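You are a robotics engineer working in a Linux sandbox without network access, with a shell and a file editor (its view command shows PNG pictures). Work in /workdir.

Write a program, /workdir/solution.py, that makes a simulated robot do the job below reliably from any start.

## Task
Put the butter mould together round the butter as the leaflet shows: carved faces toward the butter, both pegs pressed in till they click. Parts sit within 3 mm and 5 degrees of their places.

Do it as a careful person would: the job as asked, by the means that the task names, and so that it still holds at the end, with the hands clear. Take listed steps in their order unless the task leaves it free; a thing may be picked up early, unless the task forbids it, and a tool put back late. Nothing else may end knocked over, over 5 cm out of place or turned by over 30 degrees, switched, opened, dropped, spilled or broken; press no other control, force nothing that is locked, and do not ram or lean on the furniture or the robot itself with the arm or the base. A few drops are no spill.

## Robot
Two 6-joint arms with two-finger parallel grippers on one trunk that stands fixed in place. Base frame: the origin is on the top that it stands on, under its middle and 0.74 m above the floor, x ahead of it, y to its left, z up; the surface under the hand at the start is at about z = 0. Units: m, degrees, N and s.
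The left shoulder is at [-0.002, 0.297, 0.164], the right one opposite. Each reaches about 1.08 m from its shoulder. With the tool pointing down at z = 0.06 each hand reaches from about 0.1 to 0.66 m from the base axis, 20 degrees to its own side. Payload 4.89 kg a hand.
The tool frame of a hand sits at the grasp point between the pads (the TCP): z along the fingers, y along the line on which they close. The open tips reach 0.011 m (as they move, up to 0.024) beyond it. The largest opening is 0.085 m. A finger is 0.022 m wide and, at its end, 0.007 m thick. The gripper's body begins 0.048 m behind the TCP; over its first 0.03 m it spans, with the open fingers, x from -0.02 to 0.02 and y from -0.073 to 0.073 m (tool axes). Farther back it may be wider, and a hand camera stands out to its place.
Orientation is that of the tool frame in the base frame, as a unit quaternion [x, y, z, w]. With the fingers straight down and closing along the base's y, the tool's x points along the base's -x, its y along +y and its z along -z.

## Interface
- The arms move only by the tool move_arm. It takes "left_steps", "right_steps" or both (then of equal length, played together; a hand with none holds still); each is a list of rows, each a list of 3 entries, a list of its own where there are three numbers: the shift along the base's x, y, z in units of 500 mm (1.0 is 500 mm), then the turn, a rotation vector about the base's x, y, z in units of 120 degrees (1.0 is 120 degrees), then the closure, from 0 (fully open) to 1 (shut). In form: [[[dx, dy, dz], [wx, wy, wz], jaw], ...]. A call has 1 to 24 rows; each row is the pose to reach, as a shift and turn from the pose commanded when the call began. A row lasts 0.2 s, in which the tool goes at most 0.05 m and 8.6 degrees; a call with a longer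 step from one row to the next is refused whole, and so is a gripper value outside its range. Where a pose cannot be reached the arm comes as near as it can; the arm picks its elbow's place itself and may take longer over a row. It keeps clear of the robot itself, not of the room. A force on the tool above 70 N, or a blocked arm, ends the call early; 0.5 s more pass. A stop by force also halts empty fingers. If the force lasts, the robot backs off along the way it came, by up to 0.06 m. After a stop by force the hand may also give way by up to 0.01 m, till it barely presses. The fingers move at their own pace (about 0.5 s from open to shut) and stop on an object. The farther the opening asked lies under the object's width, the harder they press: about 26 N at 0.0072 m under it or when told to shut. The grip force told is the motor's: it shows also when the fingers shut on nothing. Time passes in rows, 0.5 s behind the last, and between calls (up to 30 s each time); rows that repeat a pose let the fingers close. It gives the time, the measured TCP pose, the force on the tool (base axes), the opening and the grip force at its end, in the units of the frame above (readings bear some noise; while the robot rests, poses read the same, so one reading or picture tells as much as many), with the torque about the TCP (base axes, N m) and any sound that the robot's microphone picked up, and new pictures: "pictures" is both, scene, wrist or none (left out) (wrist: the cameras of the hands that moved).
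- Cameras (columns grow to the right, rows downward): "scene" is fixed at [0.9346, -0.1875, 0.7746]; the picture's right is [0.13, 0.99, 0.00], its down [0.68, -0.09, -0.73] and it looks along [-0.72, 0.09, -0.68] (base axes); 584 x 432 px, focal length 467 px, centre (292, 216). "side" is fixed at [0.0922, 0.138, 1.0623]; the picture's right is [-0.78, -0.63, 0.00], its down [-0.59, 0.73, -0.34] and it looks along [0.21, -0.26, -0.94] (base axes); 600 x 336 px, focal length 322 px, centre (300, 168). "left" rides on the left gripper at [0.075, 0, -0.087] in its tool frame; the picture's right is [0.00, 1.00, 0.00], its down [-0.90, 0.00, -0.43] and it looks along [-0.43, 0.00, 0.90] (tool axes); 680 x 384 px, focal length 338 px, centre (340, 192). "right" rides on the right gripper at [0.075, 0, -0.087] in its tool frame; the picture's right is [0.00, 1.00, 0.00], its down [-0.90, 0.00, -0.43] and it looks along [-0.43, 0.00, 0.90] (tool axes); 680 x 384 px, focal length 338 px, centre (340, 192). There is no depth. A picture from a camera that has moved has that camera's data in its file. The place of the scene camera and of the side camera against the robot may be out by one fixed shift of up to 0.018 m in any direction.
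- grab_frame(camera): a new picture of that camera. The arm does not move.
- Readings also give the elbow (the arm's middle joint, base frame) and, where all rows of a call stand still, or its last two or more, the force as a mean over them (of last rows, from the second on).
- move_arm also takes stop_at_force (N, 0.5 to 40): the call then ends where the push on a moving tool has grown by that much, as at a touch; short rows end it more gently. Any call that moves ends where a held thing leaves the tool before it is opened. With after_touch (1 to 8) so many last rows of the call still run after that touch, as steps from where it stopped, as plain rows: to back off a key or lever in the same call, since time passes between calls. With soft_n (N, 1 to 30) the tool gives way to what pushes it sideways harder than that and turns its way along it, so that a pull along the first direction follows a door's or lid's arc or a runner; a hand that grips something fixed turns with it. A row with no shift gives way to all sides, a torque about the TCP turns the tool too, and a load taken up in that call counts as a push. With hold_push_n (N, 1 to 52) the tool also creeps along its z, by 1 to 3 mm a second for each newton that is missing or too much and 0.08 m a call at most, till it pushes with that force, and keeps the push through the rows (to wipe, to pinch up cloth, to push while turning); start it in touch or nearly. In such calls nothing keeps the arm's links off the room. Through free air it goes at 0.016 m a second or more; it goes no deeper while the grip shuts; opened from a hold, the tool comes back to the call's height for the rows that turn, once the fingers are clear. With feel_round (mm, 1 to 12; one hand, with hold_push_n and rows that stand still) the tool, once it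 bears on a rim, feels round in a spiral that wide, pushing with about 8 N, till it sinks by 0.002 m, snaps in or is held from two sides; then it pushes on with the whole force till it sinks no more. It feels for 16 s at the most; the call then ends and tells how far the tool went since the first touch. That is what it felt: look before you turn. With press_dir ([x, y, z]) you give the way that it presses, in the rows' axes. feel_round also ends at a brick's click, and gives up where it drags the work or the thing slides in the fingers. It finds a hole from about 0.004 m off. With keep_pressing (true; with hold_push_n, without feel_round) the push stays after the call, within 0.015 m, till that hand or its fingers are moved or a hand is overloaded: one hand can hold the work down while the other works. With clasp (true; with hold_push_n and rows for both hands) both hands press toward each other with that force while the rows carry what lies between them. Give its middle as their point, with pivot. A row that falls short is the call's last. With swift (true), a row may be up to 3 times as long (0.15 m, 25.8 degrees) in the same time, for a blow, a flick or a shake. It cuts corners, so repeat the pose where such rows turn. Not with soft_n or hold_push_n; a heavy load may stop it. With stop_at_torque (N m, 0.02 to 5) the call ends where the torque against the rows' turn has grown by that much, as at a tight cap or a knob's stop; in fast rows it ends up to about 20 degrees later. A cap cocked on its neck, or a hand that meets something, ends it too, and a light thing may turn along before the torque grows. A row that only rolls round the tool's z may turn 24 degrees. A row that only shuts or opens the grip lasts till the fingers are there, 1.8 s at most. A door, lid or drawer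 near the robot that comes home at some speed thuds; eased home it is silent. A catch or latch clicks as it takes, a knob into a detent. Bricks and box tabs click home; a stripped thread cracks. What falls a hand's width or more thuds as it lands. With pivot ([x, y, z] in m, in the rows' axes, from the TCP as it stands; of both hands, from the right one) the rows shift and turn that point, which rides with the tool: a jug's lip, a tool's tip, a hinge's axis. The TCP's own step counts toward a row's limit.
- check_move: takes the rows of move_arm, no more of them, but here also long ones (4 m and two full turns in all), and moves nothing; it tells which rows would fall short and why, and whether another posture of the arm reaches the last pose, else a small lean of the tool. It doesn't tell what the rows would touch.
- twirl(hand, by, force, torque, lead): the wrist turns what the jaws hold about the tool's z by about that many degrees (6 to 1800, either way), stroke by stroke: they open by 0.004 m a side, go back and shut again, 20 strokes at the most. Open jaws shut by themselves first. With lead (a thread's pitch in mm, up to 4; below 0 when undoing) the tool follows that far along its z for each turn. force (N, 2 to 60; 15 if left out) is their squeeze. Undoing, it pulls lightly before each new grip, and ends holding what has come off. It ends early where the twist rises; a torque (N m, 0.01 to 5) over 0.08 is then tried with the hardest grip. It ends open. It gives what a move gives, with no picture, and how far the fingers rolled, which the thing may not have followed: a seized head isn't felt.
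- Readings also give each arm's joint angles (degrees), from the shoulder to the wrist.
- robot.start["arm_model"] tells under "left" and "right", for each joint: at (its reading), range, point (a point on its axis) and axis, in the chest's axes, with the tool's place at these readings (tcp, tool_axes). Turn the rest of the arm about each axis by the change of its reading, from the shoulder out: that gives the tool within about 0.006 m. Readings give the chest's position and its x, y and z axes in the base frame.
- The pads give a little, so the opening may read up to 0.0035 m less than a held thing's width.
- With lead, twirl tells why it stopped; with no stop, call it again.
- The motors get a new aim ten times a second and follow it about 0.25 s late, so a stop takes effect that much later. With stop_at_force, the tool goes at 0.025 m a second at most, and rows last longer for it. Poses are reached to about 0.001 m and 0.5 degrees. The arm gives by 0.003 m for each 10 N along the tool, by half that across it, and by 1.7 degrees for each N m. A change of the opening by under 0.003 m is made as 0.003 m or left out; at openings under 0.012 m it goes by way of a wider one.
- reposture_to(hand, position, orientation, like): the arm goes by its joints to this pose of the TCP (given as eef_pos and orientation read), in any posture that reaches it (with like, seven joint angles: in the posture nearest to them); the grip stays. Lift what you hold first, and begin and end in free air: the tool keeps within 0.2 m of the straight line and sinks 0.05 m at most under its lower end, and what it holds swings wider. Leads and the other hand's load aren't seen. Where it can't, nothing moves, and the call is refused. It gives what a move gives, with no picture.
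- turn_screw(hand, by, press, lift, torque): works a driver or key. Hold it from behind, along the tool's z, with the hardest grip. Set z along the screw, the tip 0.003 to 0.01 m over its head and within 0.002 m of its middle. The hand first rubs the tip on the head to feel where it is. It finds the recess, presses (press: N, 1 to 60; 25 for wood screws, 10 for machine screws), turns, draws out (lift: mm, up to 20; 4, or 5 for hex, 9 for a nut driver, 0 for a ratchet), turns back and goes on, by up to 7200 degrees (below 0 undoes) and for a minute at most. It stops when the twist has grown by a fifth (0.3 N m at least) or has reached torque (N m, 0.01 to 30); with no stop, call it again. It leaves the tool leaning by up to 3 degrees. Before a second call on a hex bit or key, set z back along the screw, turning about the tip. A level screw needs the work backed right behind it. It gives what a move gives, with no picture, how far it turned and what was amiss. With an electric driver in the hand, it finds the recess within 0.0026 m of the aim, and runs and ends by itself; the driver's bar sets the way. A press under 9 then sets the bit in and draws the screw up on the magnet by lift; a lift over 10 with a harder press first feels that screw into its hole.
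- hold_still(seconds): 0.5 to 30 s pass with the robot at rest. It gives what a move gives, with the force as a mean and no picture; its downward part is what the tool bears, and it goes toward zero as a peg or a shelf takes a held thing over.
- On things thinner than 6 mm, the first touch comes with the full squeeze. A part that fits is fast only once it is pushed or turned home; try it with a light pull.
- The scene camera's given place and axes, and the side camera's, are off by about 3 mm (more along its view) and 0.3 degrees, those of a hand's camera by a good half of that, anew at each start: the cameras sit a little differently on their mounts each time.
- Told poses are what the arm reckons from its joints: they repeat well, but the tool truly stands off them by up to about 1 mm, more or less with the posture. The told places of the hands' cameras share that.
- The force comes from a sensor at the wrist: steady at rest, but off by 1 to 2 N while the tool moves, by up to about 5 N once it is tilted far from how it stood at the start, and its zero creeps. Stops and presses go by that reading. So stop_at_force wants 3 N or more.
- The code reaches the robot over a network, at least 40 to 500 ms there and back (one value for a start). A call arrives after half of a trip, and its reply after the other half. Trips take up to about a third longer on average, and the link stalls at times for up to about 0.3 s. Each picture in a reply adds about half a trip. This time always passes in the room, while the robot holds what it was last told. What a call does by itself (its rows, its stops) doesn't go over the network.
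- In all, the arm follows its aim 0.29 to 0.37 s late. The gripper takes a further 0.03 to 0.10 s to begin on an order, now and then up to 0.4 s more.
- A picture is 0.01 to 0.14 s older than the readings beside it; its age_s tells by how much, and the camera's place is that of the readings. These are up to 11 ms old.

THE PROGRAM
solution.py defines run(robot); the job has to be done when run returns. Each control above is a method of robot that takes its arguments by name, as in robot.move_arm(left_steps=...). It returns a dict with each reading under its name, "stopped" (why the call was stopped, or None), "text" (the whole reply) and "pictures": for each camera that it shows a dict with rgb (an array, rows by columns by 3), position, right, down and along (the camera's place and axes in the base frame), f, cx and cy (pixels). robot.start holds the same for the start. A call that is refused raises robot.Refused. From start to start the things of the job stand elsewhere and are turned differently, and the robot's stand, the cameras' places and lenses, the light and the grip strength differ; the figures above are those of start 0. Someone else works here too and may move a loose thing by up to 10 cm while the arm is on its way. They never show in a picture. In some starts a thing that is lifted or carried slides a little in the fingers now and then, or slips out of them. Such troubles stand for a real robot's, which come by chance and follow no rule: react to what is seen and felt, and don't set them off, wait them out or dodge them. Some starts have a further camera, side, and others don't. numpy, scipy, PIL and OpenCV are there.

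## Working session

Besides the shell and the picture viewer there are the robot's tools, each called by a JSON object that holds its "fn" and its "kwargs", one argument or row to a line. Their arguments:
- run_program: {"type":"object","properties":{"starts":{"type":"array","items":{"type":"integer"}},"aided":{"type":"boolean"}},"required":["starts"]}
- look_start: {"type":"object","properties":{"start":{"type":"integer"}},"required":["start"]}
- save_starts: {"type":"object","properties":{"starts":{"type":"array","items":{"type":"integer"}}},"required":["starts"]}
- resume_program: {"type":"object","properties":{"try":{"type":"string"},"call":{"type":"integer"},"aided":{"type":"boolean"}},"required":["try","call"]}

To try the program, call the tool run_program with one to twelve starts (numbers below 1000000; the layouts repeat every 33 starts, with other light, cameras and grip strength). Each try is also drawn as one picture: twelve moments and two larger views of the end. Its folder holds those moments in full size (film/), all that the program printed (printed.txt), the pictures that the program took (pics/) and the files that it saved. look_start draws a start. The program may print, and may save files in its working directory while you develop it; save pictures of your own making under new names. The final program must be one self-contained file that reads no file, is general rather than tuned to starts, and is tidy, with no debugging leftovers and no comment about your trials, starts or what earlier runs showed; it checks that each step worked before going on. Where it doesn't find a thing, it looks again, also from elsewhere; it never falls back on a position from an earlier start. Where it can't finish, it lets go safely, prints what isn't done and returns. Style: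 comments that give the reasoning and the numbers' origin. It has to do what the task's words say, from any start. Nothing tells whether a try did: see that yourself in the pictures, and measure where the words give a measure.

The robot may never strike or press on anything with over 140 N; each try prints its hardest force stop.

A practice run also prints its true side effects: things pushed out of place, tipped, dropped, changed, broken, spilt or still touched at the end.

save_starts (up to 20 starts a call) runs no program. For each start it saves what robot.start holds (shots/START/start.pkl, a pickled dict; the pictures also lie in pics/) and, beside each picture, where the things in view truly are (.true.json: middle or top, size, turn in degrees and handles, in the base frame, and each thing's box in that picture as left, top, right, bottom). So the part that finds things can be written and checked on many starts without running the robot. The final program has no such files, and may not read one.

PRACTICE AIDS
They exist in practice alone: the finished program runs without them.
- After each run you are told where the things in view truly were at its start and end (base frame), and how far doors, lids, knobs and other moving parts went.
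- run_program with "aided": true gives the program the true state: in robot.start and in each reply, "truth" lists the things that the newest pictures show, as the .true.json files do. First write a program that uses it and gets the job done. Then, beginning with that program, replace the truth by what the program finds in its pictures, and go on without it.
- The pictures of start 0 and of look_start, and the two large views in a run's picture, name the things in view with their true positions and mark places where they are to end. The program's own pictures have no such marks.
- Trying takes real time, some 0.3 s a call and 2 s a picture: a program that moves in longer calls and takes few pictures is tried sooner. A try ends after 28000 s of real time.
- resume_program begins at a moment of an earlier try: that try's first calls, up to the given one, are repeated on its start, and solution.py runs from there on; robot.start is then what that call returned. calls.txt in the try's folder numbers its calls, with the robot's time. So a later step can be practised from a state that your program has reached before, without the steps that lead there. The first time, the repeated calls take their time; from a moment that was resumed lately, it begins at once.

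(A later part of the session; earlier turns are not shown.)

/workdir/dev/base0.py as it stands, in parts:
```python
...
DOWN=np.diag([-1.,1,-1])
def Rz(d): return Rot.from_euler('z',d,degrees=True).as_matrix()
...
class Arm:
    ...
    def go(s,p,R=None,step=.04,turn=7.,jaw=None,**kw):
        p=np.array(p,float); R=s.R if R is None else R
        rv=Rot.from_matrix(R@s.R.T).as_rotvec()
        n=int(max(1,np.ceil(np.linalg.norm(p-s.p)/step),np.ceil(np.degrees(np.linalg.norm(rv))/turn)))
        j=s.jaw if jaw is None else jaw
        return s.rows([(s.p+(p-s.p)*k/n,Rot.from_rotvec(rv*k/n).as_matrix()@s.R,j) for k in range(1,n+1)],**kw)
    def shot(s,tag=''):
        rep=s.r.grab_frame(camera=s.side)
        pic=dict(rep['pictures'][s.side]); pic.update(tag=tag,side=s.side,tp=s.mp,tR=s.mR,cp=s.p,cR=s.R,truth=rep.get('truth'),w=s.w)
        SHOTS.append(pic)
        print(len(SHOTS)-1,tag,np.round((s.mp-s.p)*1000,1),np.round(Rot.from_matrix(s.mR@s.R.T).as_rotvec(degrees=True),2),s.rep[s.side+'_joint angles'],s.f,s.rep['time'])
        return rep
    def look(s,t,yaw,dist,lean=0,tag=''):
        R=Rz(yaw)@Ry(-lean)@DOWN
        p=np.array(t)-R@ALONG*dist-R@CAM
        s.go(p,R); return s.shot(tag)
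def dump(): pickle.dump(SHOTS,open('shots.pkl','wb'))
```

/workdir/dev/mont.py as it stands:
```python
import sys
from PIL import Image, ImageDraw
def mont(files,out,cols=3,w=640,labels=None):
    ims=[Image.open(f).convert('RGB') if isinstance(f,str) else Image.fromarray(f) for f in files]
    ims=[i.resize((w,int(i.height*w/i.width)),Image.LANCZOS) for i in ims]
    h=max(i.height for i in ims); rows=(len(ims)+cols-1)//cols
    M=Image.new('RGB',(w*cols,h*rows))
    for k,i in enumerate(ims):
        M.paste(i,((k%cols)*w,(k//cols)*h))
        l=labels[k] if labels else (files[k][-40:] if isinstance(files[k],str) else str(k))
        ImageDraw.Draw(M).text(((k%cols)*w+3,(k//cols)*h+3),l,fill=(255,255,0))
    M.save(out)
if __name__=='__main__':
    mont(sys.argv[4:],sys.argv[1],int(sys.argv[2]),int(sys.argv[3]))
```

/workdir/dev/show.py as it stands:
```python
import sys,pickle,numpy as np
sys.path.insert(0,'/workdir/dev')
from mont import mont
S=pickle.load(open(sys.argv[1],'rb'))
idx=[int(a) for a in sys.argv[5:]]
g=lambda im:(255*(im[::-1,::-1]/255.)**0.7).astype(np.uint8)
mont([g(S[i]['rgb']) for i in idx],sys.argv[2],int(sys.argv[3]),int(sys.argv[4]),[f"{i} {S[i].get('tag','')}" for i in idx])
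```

View /workdir/dev/a.png

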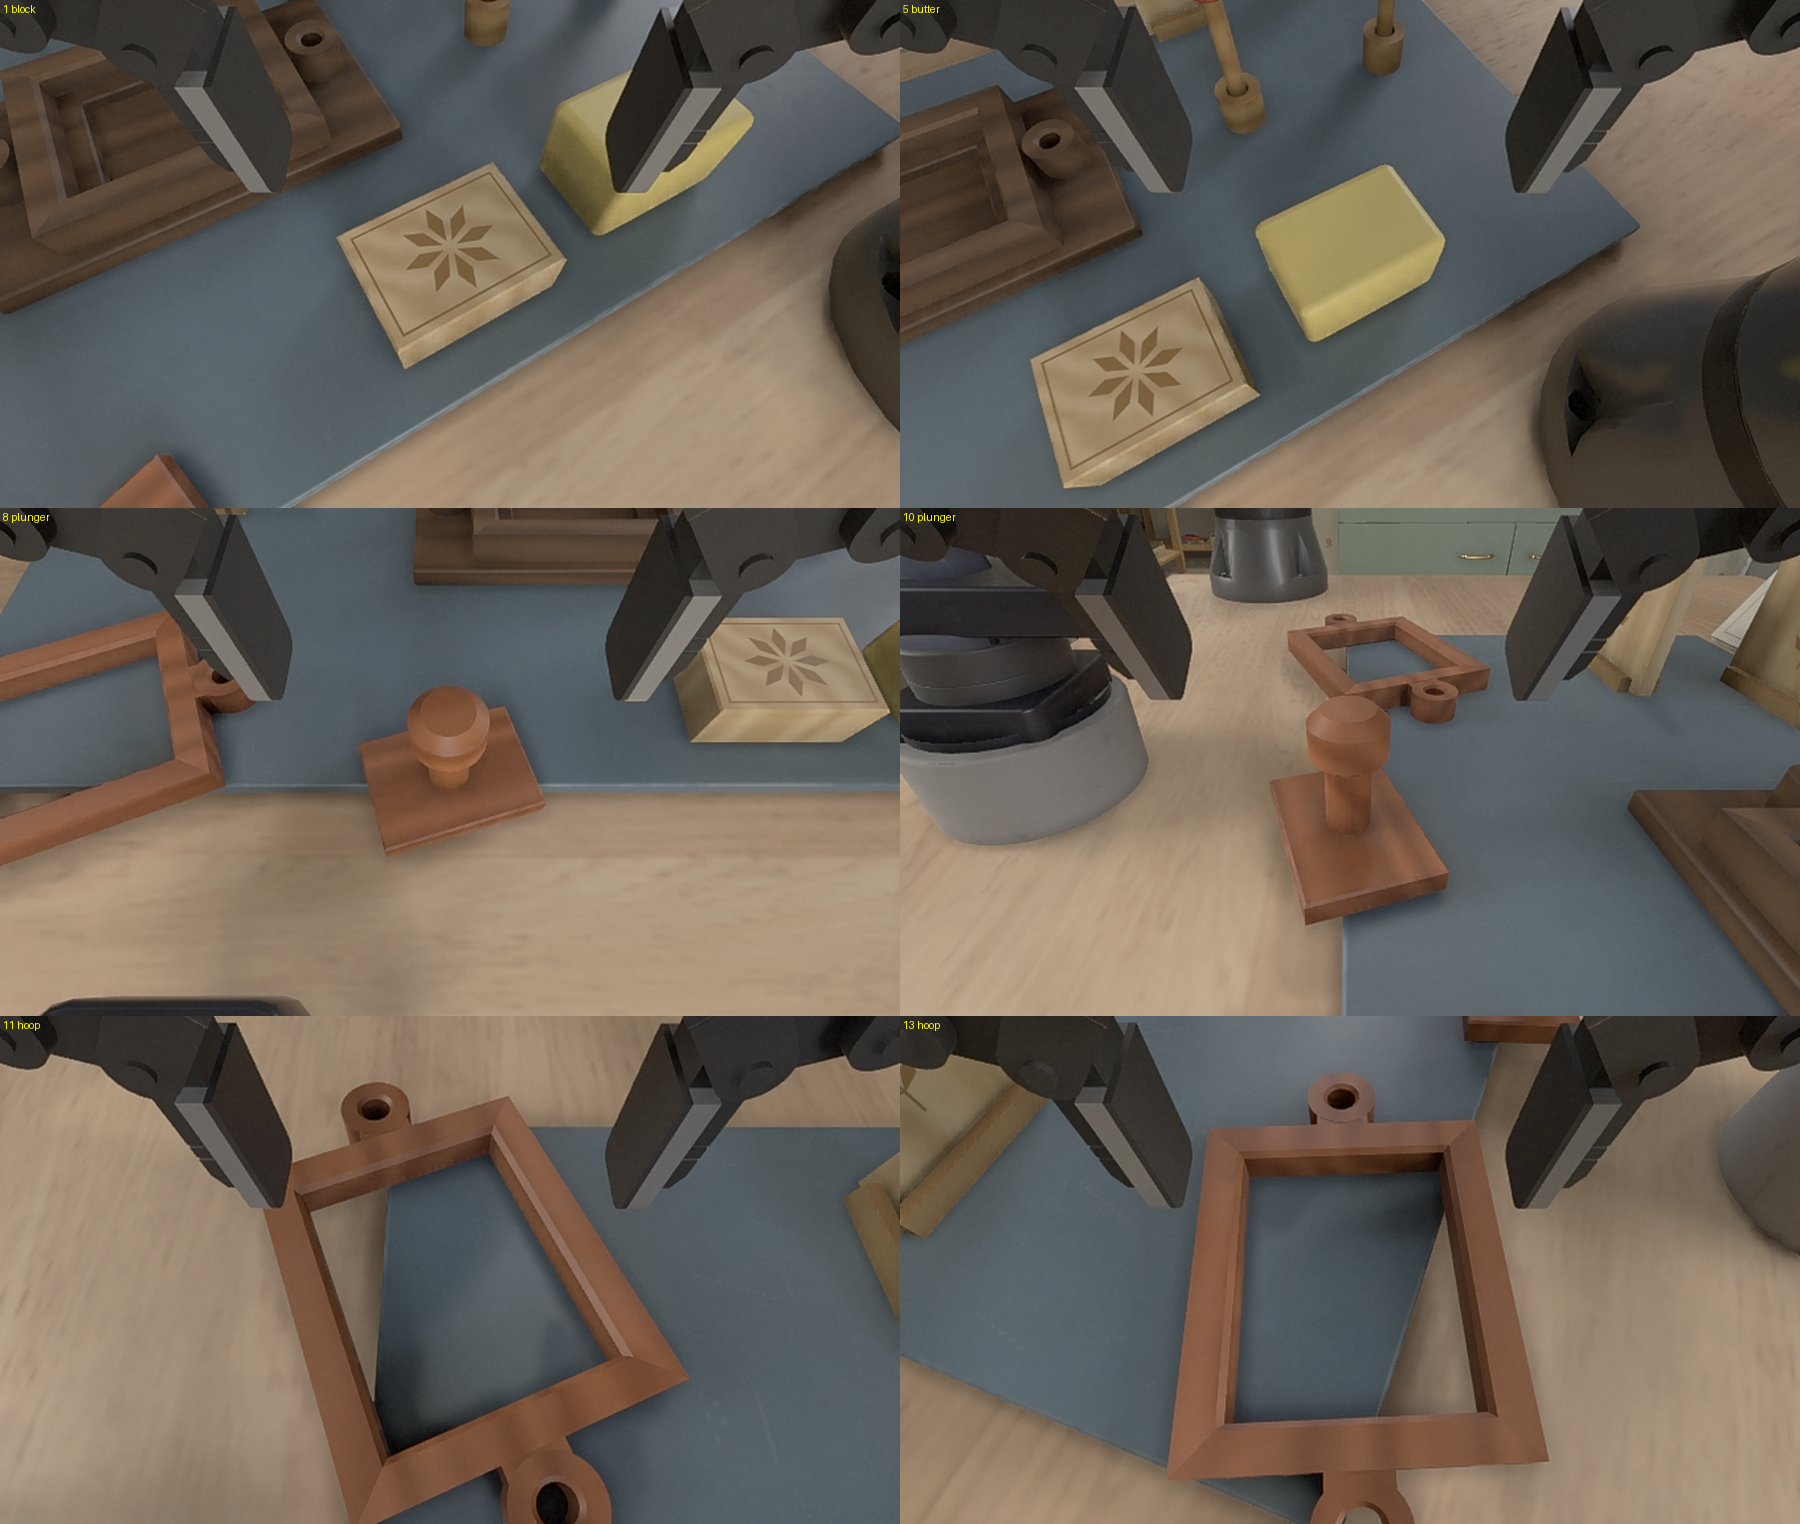

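View /workdir/dev/b.png

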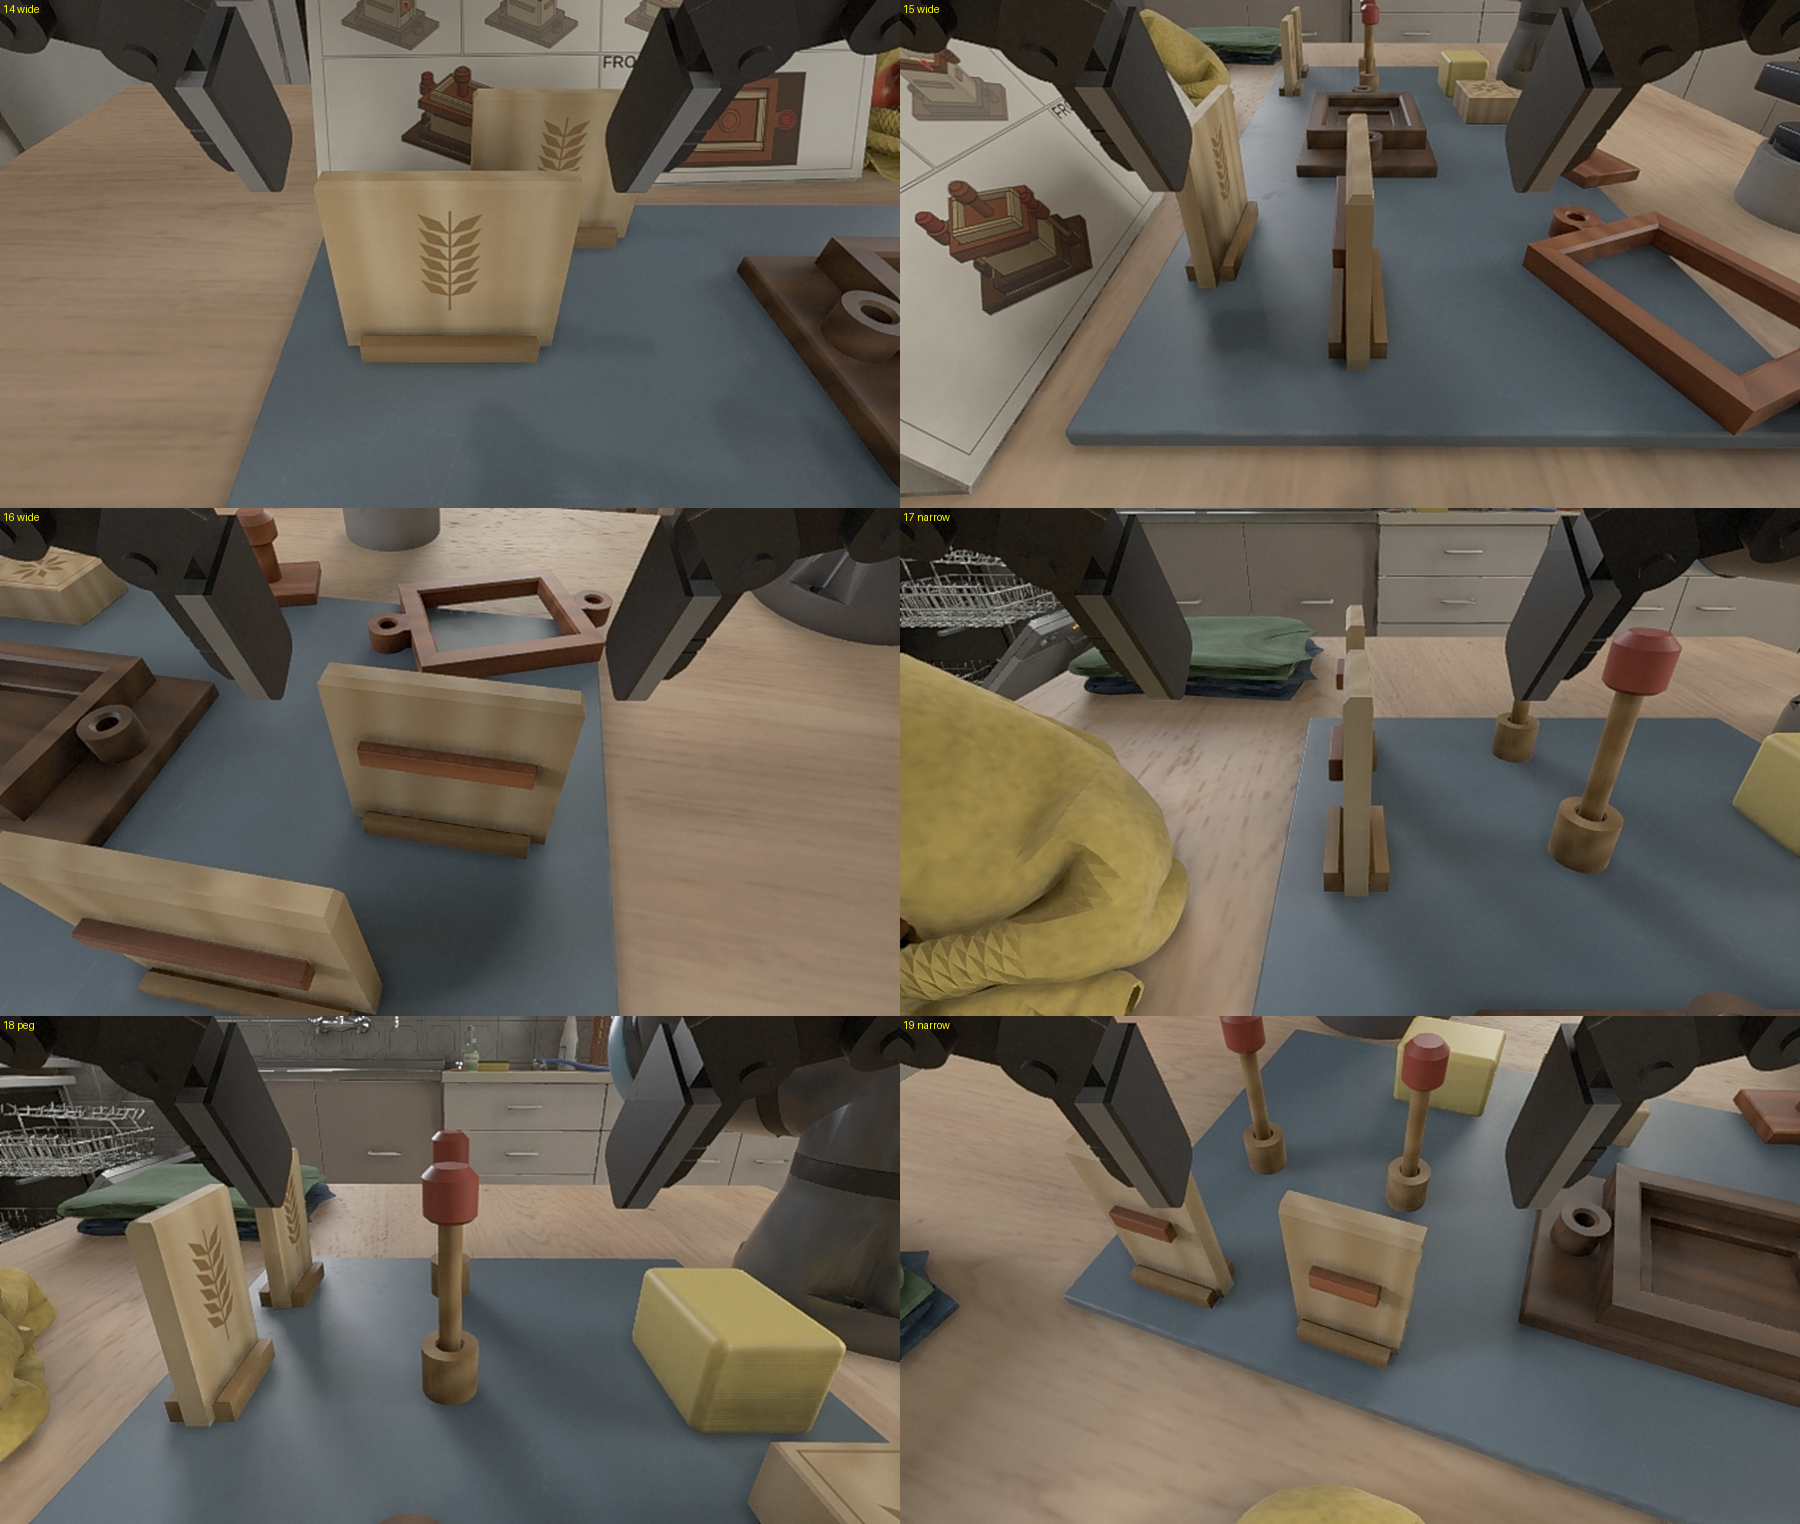

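```bash
cd /workdir
cat > dev/measure.py <<'E'
# dimension measurement by edge fitting (dev only)
import numpy as np, cv2, pickle, sys
from scipy.spatial import ConvexHull
from scipy.spatial.transform import Rotation as Rot
sys.path.insert(0,'/workdir/dev')
from mont import mont
class Shape:
    def __init__(s): s.sol=[]; s.P=[]; s.T=[]; s.lat=[]
    def solid(s,v):
        e=np.unique(np.round(ConvexHull(v).equations,7),axis=0); s.sol.append(e)
    def line(s,a,b,n):
        a=np.array(a,float);b=np.array(b,float)
        for t in (np.arange(n)+1)/(n+1): s.P.append(a+(b-a)*t); s.T.append((b-a)/np.linalg.norm(b-a))
    def rect(s,hx,hy,z,c=(0,0),draw=True):
        v=np.array([[c[0]+i*hx,c[1]+j*hy,z] for i,j in((1,1),(-1,1),(-1,-1),(1,-1))],float)
        if draw:
            for k in range(4): s.line(v[k],v[(k+1)%4],12 if np.linalg.norm(v[k]-v[(k+1)%4])>22 else 1)
        return v
    def loft(s,rings,c=(0,0),solid=True):
        vs=[s.rect(*r,c) for r in rings]
        for a,b in zip(vs,vs[1:]):
            if abs(a[0,2]-b[0,2])>7.3:
                for k in range(4): s.line(a[k],b[k],8 if abs(a[0,2]-b[0,2])>25 else 1)
        if solid: s.solid(np.vstack(vs))
    def circle(s,r,z,c):
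        for a in np.arange(20)*np.pi/10:
            s.P.append(np.array([c[0]+r*np.cos(a),c[1]+r*np.sin(a),z])); s.T.append(np.array([-np.sin(a),np.cos(a),0]))
    def lathe(s,prof,c=(0,0)):
        a=np.arange(24)*np.pi/12
        s.solid(np.vstack([np.c_[c[0]+r*np.cos(a),c[1]+r*np.sin(a),z+0*a] for r,z in prof]))
        for r,z in prof: s.circle(r,z,c)
        for (r,z),(r2,z2) in zip(prof,prof[1:]):
            if r==r2: s.lat.append((c,r,z,z2))
    def walls(s,ox,oy,prof):
        for k in range(4):
            v=[]
            for hx,hy,z in prof+[(ox,oy,prof[0][2]),(ox,oy,prof[-1][2])]:
                r=s.rect(hx,hy,z,draw=False); v+=[r[k],r[(k+1)%4]]
            s.solid(np.array(v))
    def edges(s,eye):
        P=list(s.P);T=list(s.T)
        for c,r,z,z2 in s.lat:
            d=eye[:2]-c; a=np.arctan2(d[1],d[0]); b=np.arccos(min(1,r/np.linalg.norm(d)))
            for q in (a+b,a-b):
                for t in (.2,.4,.6,.8): P.append(np.array([c[0]+r*np.cos(q),c[1]+r*np.sin(q),z+(z2-z)*t])); T.append(np.array([0,0,1.]))
        return np.array(P),np.array(T)
    def hidden(s,eye,P):
        h=np.zeros(len(P),bool); D=P-eye
        for e in s.sol:
            den=D@e[:,:3].T; num=-(e[:,:3]@eye+e[:,3]+.05)
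            with np.errstate(all='ignore'): t=num/den
            t0=np.where(den<0,t,-9).max(1); t1=np.where(den>=0,t,9).min(1)
            h|=(t0<t1)&(t0<1)&(t1>0)
        return h
def foot(d):
    s=Shape(); s.loft([(d['bx'],d['by'],0),(d['bx'],d['by'],d['bz'])])
    s.loft([(d['ox'],d['oy'],d['bz']),(d['ox'],d['oy'],d['top'])],solid=False)
    pr=[(d['ix'],d['iy'],d['lz']),(d['ix'],d['iy'],d['top']-d['cz']),(d['ix']+d['c'],d['iy']+d['c'],d['top'])]
    s.loft(pr,solid=False); s.walls(d['ox'],d['oy'],[(d['ix'],d['iy'],d['bz'])]+pr[1:])
    pr=[(d['px'],d['py'],d['bz']),(d['px'],d['py'],d['lz']-d['pc']),(d['px']+d['pc'],d['py']+d['pc'],d['lz'])]
    s.loft(pr,solid=False); s.walls(d['ix'],d['iy'],pr)
    for k in (1,-1):
        c=np.array([k*d['ex'],0]); s.lathe([(d['er'],d['bz']),(d['er'],d['ez'])],c); s.circle(d['hr'],d['ez'],c)
    return s
def hoop(d):
    s=Shape(); s.loft([(d['ox'],d['oy'],0),(d['ox'],d['oy'],d['top'])],solid=False)
    pr=[(d['ix']+d['cb'],d['iy']+d['cb'],0),(d['ix'],d['iy'],d['cbz']),(d['ix'],d['iy'],d['top']-d['cz']),(d['ix']+d['c'],d['iy']+d['c'],d['top'])]
    s.loft(pr,solid=False); s.walls(d['ox'],d['oy'],pr)
    for k in (1,-1):
        c=np.array([k*d['ex'],0]); s.lathe([(d['er'],0),(d['er'],d['top'])],c); s.circle(d['hr'],d['top'],c)
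    return s
def side(d):
    s=Shape(); s.loft([(d['hx'],d['hy'],0),(d['hx'],d['hy'],d['top']-d['cz']),(d['hx']-d['cx'],d['hy']-d['cy'],d['top'])])
    s.loft([(d['lx'],d['ly']/2,d['l0']),(d['lx'],d['ly']/2,d['l1'])],(0,d['hy']+d['ly']/2))
    for k in (1,-1): s.loft([(d['rx'],d['ry'],0),(d['rx'],d['ry'],d['rz'])],(0,k*d['rc']))
    return s
def peg(d):
    s=Shape(); c=np.zeros(2); s.lathe([(d['r'],0),(d['r'],d['h0'])],c); s.lathe([(d['R'],d['h0']),(d['R'],d['h1']),(d['rt'],d['top'])],c)
    s.lathe([(d['cr'],0),(d['cr'],d['cz'])],c); return s
def plunger(d):
    s=Shape(); c=np.zeros(2); s.loft([(d['hx'],d['hy'],0),(d['hx'],d['hy'],d['pz'])]); s.lathe([(d['r'],d['pz']),(d['r'],d['h0'])],c)
    s.lathe([(d['r'],d['h0']),(d['R'],d['h1']),(d['R'],d['h2']),(d['rt'],d['top'])],c); return s
def box(d):
    s=Shape(); s.loft([(d['hx'],d['hy'],0),(d['hx'],d['hy'],d['top'])]); return s
SD=dict(hy=5,top=90,cz=4,cx=2,cy=2,ly=6,l0=50,l1=58,ry=3.5,rz=10,rc=10)
OBJ=dict(foot=(foot,dict(bx=98,by=60,bz=12,ox=63,oy=53,top=30,ix=48.5,iy=38.5,lz=16,cz=2,c=2,px=38,py=28,pc=1.2,ex=79,er=13,ez=30,hr=7.5),(350,-135,12,-90)),
 hoop=(hoop,dict(ox=63,oy=53,top=16,ix=49,iy=39,cb=2,cbz=3,cz=2,c=2,ex=79,er=13,hr=7.5),(185,127,12,112)),
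 wide=(side,dict(SD,hx=48,lx=35,rx=40),(360,125,12,-90)),narrow=(side,dict(SD,hx=27.5,lx=15,rx=22),(445,-315,12,-90)),
 peg=(peg,dict(r=5,h0=82,R=11,h1=100,rt=7,top=104,cr=13,cz=24),(340,-315,12,0)),
 plunger=(plunger,dict(hx=37,hy=27,pz=10,r=9,h0=40,R=15,h1=46,h2=58,rt=10,top=63),(162,-58,12,-73)),
 block=(box,dict(hx=37.5,hy=27.5,top=30),(210,-215,12,-90)))
S=pickle.load(open('/workdir/runs/004_start15/shots.pkl','rb'))+pickle.load(open('/workdir/runs/003_start15/shots.pkl','rb'))[3:10]
mask=np.zeros((384,680),np.uint8)
pl=np.array([[0,0],[185,0],[225,105],[218,150],[180,150],[125,85],[0,55]])
cv2.fillPoly(mask,[[679,383]-pl,np.c_[pl[:,0],383-pl[:,1]]],1)
def cam(v,c):
    R=np.array([v['right'],v['down'],v['along']]).T
    return v['position']*1000+R@c[:3],R@Rot.from_rotvec(c[3:6]/200).as_matrix(),v['f']*(1+c[6]/1000),c[7]/1000
def proj(C,X):
    q=(X-C[0])@C[1]; u=q[:,:2]/np.maximum(q[:,2:],1); return u*(1+C[3]*(u**2).sum(1,keepdims=True))*C[2]+[339.5,191.5]
def uv(sh,pose,C):
    R=Rot.from_euler('z',pose[3],degrees=True).as_matrix(); eye=(C[0]-pose[:3])@R
    P,T=sh.edges(eye); X=P@R.T+pose[:3]
    return proj(C,X),X,T@R.T,eye,P
def match(sh,pose,C,v,rng):
    u,X,T,eye,P=uv(sh,pose,C); t=proj(C,X+T*.1)-u; t/=np.linalg.norm(t,axis=1,keepdims=True)+1e-9; n=np.c_[-t[:,1],t[:,0]]
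    ok=~sh.hidden(eye,P)&(u>6).all(1)&(u<[673,377]).all(1)&(np.linalg.norm(X-C[0],axis=1)<330)
    ok[ok]=mask[u[ok,1].astype(int),u[ok,0].astype(int)]==0
    i=np.flatnonzero(ok)
    if len(i)<5: return None
    s=np.arange(-24,25)*.25
    g=(u[i,None,None]+n[i,None,None]*s[:,None,None]+t[i,None,None]*np.arange(-2,3)[:,None]).astype(np.float32)
    pr=cv2.remap(cv2.GaussianBlur(v['rgb'].astype(np.float32),(0,0),.5),g.reshape(len(i),-1,2),None,cv2.INTER_CUBIC).reshape(len(i),len(s),5,3).mean(2)
    gr=np.linalg.norm(np.gradient(pr,axis=1),axis=2)*4
    pk=(gr[:,1:-1]>gr[:,:-2])&(gr[:,1:-1]>=gr[:,2:]); sc=pk*np.sqrt(gr[:,1:-1])*np.exp(-.5*(s[1:-1]/rng)**2)
    k=sc.argmax(1)+1; a=np.arange(len(i)); y0,y1,y2=gr[a,k-1],gr[a,k],gr[a,k+1]
    off=s[k]+.25*np.clip(.5*(y0-y2)/(y0-2*y1+y2-1e-9),-.5,.5)
    return i,u[i]+n[i]*off[:,None],n[i],np.clip((y1-1.5)/6,0,1)
if __name__=='__main__':
    c=np.zeros(8); X={k:np.r_[o[2],list(o[1].values())].astype(float) for k,o in OBJ.items()}; X0={k:x.copy() for k,x in X.items()}
    mk=lambda k,x:OBJ[k][0](dict(zip(OBJ[k][1],x[4:])))
    for it,(rng,sd) in enumerate([(4,.02),(4,.02),(3,.3),(3,1),(2,1),(2,2),(1.5,2),(1.2,2),(1,2),(1,2)]):
        N=8+sum(len(x) for x in X.values()); H=np.zeros((N,N)); b=np.zeros(N); o=8; rr=[]
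        pw=1/np.array([2,2,2,1,1,1,3,3])**2; H[:8,:8]+=np.diag(pw); b[:8]-=pw*c
        for k,x in X.items():
            sh=mk(k,x); shs=[mk(k,x+1e-3*np.eye(len(x))[j]) if j>3 else sh for j in range(len(x))]
            idx=np.r_[0:8,o:o+len(x)]
            for v in S:
                C=cam(v,c); m=match(sh,x[:4],C,v,rng)
                if m is None: continue
                i,q,n,w=m; f=lambda sh,x,C:((uv(sh,x[:4],C)[0][i]-q)*n).sum(1)
                r=f(sh,x,C); J=[(f(sh,x,cam(v,c+1e-3*np.eye(8)[j]))-r)*1e3 for j in range(8)]+[(f(shs[j],x+1e-3*np.eye(len(x))[j],C)-r)*1e3 for j in range(len(x))]
                J=np.array(J).T; rr+=list(r[w>.8]); w=w/(1+(r/(rng*.5))**2)**2
                H[np.ix_(idx,idx)]+=J.T@(J*w[:,None]); b[idx]-=J.T@(w*r)
            pw=1/np.r_[1,1,.05,1,[sd]*(len(x)-4)]**2; H[idx[8:],idx[8:]]+=pw; b[idx[8:]]-=pw*(x-X0[k]); o+=len(x)
        d=np.linalg.solve(H,b); c+=d[:8]; o=8
        for k in X: X[k]+=d[o:o+len(X[k])]; o+=len(X[k])
        print(it,np.round(c,2),np.median(np.abs(rr)))
    for k,x in X.items(): print(k,np.round(x[:4],2),{a:round(float(b),1) for a,b in zip(OBJ[k][1],x[4:])})
    ims=[]
    for k,vi in [('foot',24),('foot',20),('hoop',11),('wide',16),('peg',17),('plunger',10)]:
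        v=S[vi]; x=X[k]; sh=mk(k,x); C=cam(v,c); i=match(sh,x[:4],C,v,1)[0]; u=uv(sh,x[:4],C)[0][i]
        im=cv2.resize((255*(v['rgb']/255)**.6).astype(np.uint8),None,fx=4,fy=4,interpolation=cv2.INTER_CUBIC)
        for p in u: cv2.circle(im,tuple(np.round(p*4+1.5).astype(int)),2,(0,255,0),-1)
        m=(u.min(0)+u.max(0))*2; h=int(min(760,np.ptp(u,axis=0).max()*2+30)); x0=int(np.clip(m[0]-h,0,2720-2*h)); y0=int(np.clip(m[1]-h,0,1536-2*h))
        ims.append(im[y0:y0+2*h,x0:x0+2*h][::-1,::-1].copy())
    mont(ims,'/workdir/dev/a.png',3,660)
E
time python3 dev/measure.py
```

```text
0 [-0.07 -0.07 -0.71 -0.63 -0.08  0.07  5.96 -0.46] 1.9568825849599754
1 [-0.13 -0.12 -1.2  -1.18 -0.14  0.02 10.4   0.19] 1.4996295943923394
2 [-0.21  0.03 -0.52 -1.37 -0.14 -0.09  9.85 -0.61] 1.0317664253772634
3 [-0.34  0.29  0.23 -1.27 -0.07 -0.19  7.93 -0.04] 0.7000432430285668
4 [-0.37  0.63  0.79 -1.02 -0.05 -0.24  5.91 -0.04] 0.46985583011014026
5 [-0.4   1.05  1.41 -0.69 -0.01 -0.28  2.98  0.67] 0.37815101810067003
6 [-0.43  1.29  1.76 -0.49  0.02 -0.3   1.21  1.18] 0.2767485389220773
7 [-0.45  1.4   1.92 -0.4   0.05 -0.3   0.29  1.49] 0.21803645410419506
8 [-0.47  1.46  2.   -0.36  0.06 -0.31 -0.22  1.68] 0.19781556924618462
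9 [-0.48  1.49  2.05 -0.34  0.07 -0.31 -0.51  1.8 ] 0.1902704763677749
foot [ 349.8  -135.39   12.    -90.03] {'bx': 97.4, 'by': 59.3, 'bz': 11.5, 'ox': 63.1, 'oy': 53.1, 'top': 29.6, 'ix': 48.7, 'iy': 38.7, 'lz': 16.4, 'cz': 2.1, 'c': 2.0, 'px': 38.0, 'py': 28.0, 'pc': -0.0, 'ex': 78.0, 'er': 13.0, 'ez': 29.6, 'hr': 7.3}
hoop [184.96 126.56  11.98 112.44] {'ox': 63.0, 'oy': 53.1, 'top': 15.7, 'ix': 48.9, 'iy': 38.9, 'cb': 1.2, 'cbz': 1.6, 'cz': 2.1, 'c': 2.0, 'ex': 78.0, 'er': 14.0, 'hr': 7.3}
wide [359.76 124.72  11.99 -90.  ] {'hy': 5.1, 'top': 90.3, 'cz': 3.7, 'cx': 2.2, 'cy': 1.5, 'ly': 5.2, 'l0': 49.1, 'l1': 58.8, 'ry': 4.0, 'rz': 10.2, 'rc': 10.1, 'hx': 48.0, 'lx': 35.8, 'rx': 40.0}
narrow [ 444.64 -315.34   11.99  -90.05] {'hy': 5.0, 'top': 90.2, 'cz': 3.6, 'cx': 2.0, 'cy': 1.0, 'ly': 5.2, 'l0': 48.9, 'l1': 58.7, 'ry': 3.8, 'rz': 10.3, 'rc': 10.1, 'hx': 27.6, 'lx': 15.3, 'rx': 24.0}
peg [ 339.53 -315.34   11.99    0.  ] {'r': 5.0, 'h0': 83.6, 'R': 10.9, 'h1': 99.5, 'rt': 6.9, 'top': 103.6, 'cr': 13.0, 'cz': 23.6}
plunger [161.83 -58.38  12.01 -72.95] {'hx': 36.8, 'hy': 26.4, 'pz': 10.6, 'r': 8.8, 'h0': 40.0, 'R': 15.0, 'h1': 44.5, 'h2': 57.5, 'rt': 10.0, 'top': 62.6}
block [ 209.72 -215.33   12.02  -90.  ] {'hx': 37.3, 'hy': 27.3, 'top': 28.5}
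real	0m11.620s
user	0m10.596s
sys	0m1.212s
```

View /workdir/dev/a.png

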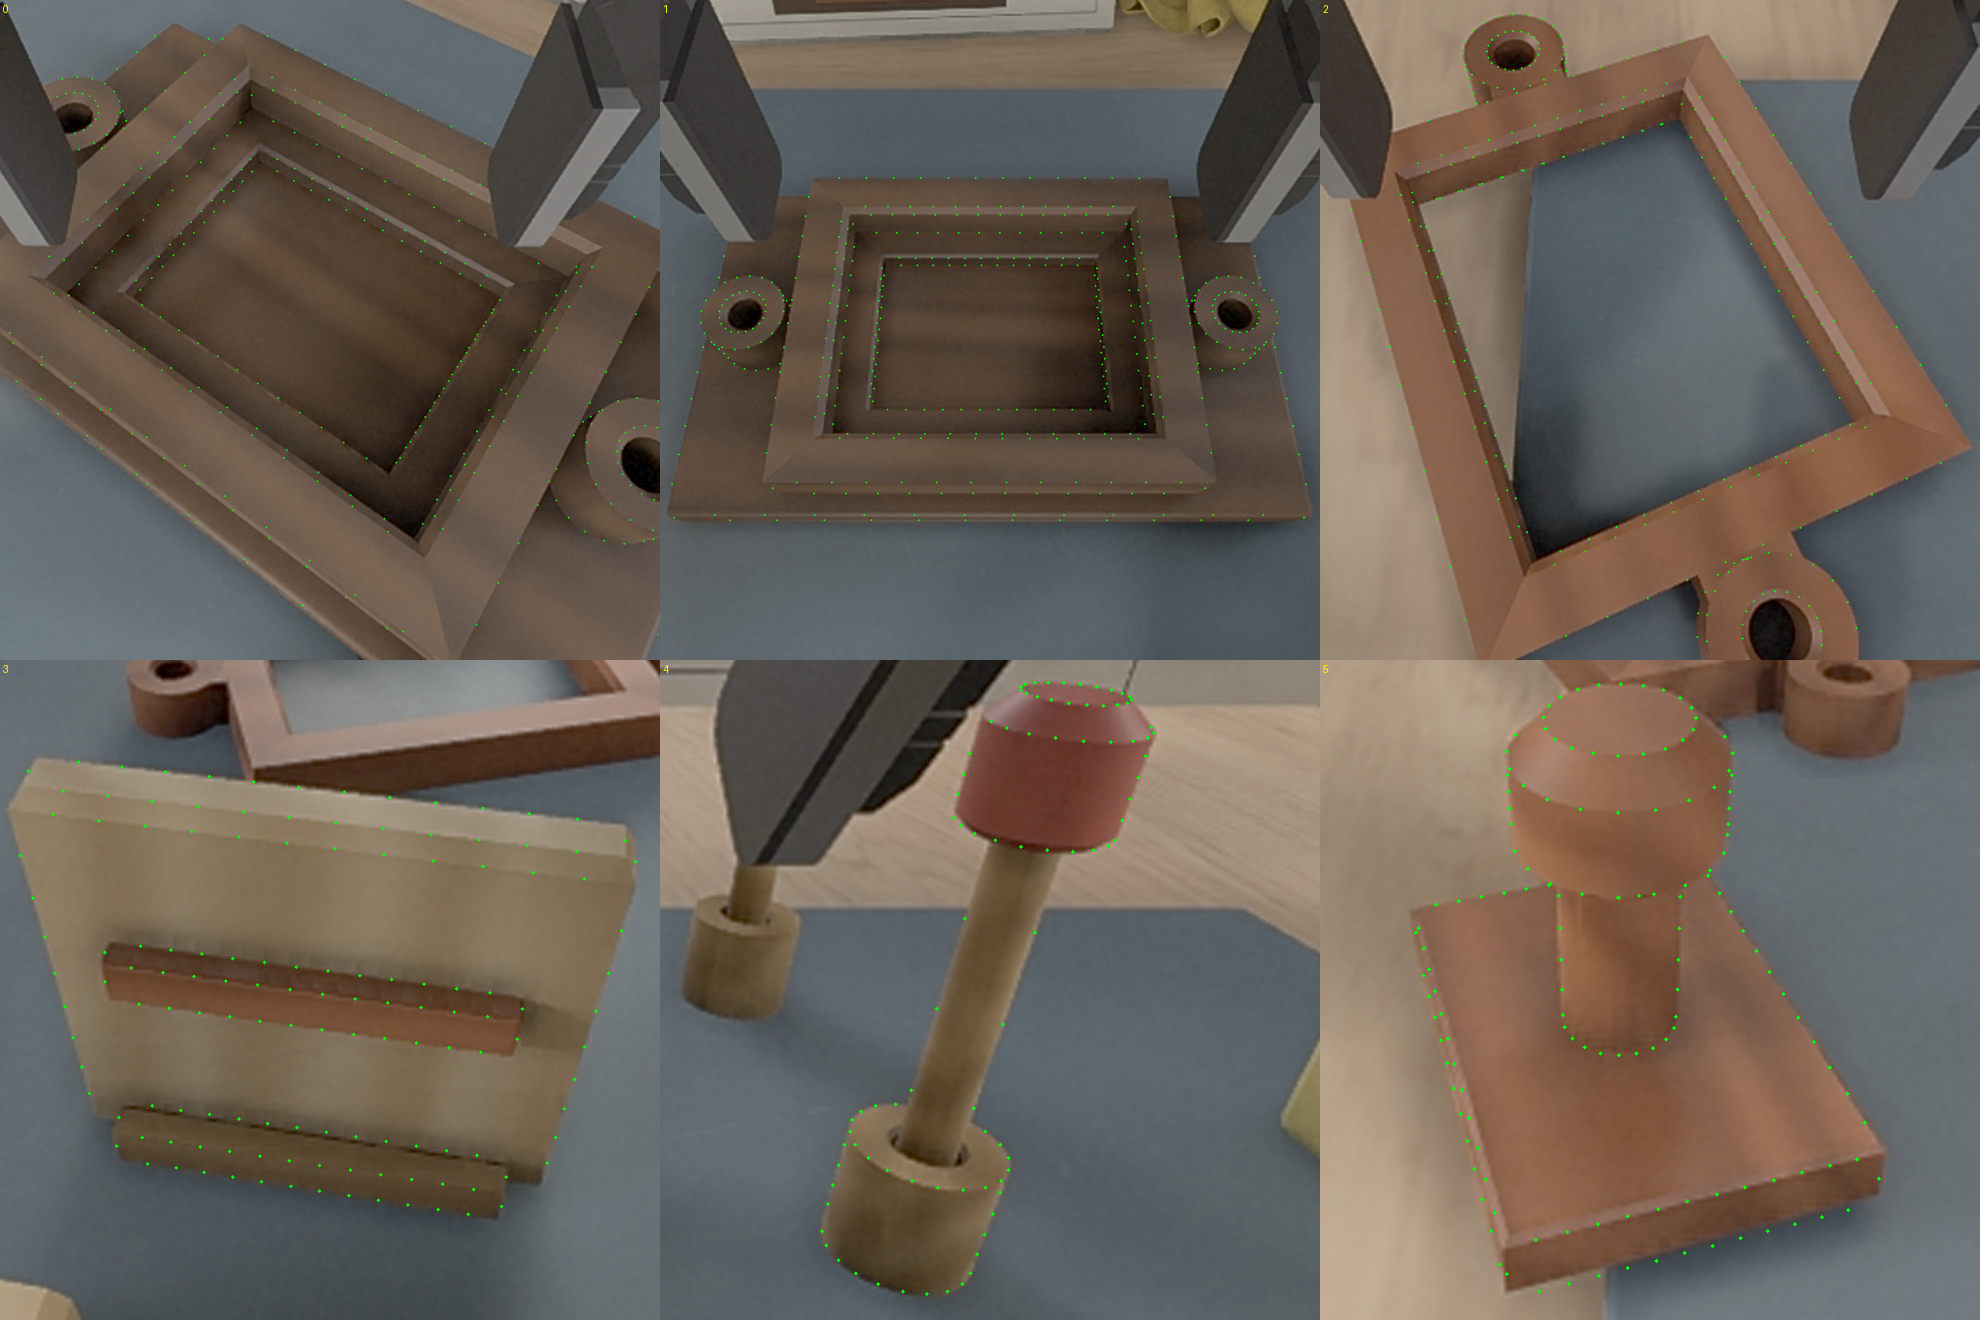

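```bash
cd /workdir
sed 's/^        print(len(SHOTS).*$//' dev/base0.py > solution.py; cat >> solution.py <<'E'
def run(robot):
    L=Arm(robot,'left'); R=Arm(robot,'right')
    L.go([.4,.05,.33],DOWN)
    R.go([.35,-.65,.3],DOWN)
    L.go([.3,.25,.28],Rz(-90)@DOWN)
    T={}
    def note(rep):
        for t in rep.get('truth') or []: T[t['name'],tuple(t['centre'])]=t
    note(L.shot('survey'))
    L.go([.28,.05,.28]); note(L.shot('survey'))
    L.go([.28,-.15,.28]); note(L.shot('survey'))
    L.go([.4,.1,.3],DOWN); L.go([.4,.55,.3],DOWN)
    for x,y in ((.32,-.55),(.32,-.35),(.3,-.15)):
        R.go([x,y,.28],Rz(90)@DOWN); note(R.shot('survey'))
    g=lambda n:[t for (k,_),t in T.items() if n in k]
    F=np.array(g('foot')[0]['centre'])
    for y in (90,0,-90): R.look(F,y,.22,0,'foot')
    for n in ('narrow','peg'):
        for t in g(n):
            R.go([R.p[0],R.p[1],.16]); R.go([*t['centre'][:2],.16],Rz(-90)@DOWN); R.shot(n)
    R.go([.4,-.45,.3],DOWN)
    for a in (-40,-70,-100,-130):
        R.go(np.array([.06,-.42,.33])+Rz(a)@[.48,0,0],Rz(a)@DOWN)
    L.go([.4,.1,.3],DOWN); L.go([F[0],F[1],.25])
    for y in (90,0,-90): L.look(F,y,.22,0,'foot')
    for n,z in (('wide',.16),('hoop',.13),('plunger',.15),('rosette',.13),('pat',.15)):
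        for t in g(n):
            L.go([L.p[0],L.p[1],.17]); L.go([*t['centre'][:2],.17],Rz((t['yaw']+160)%180-160)@DOWN); L.go([L.p[0],L.p[1],z]); L.shot(n)
    dump()
E
sed -i "s/print('SHORT'.*; s.p=s.mp.copy(); s.R/print('SHORT',s.p); s.p=s.mp.copy(); s.R/" solution.py
```

```text
(no output)
```

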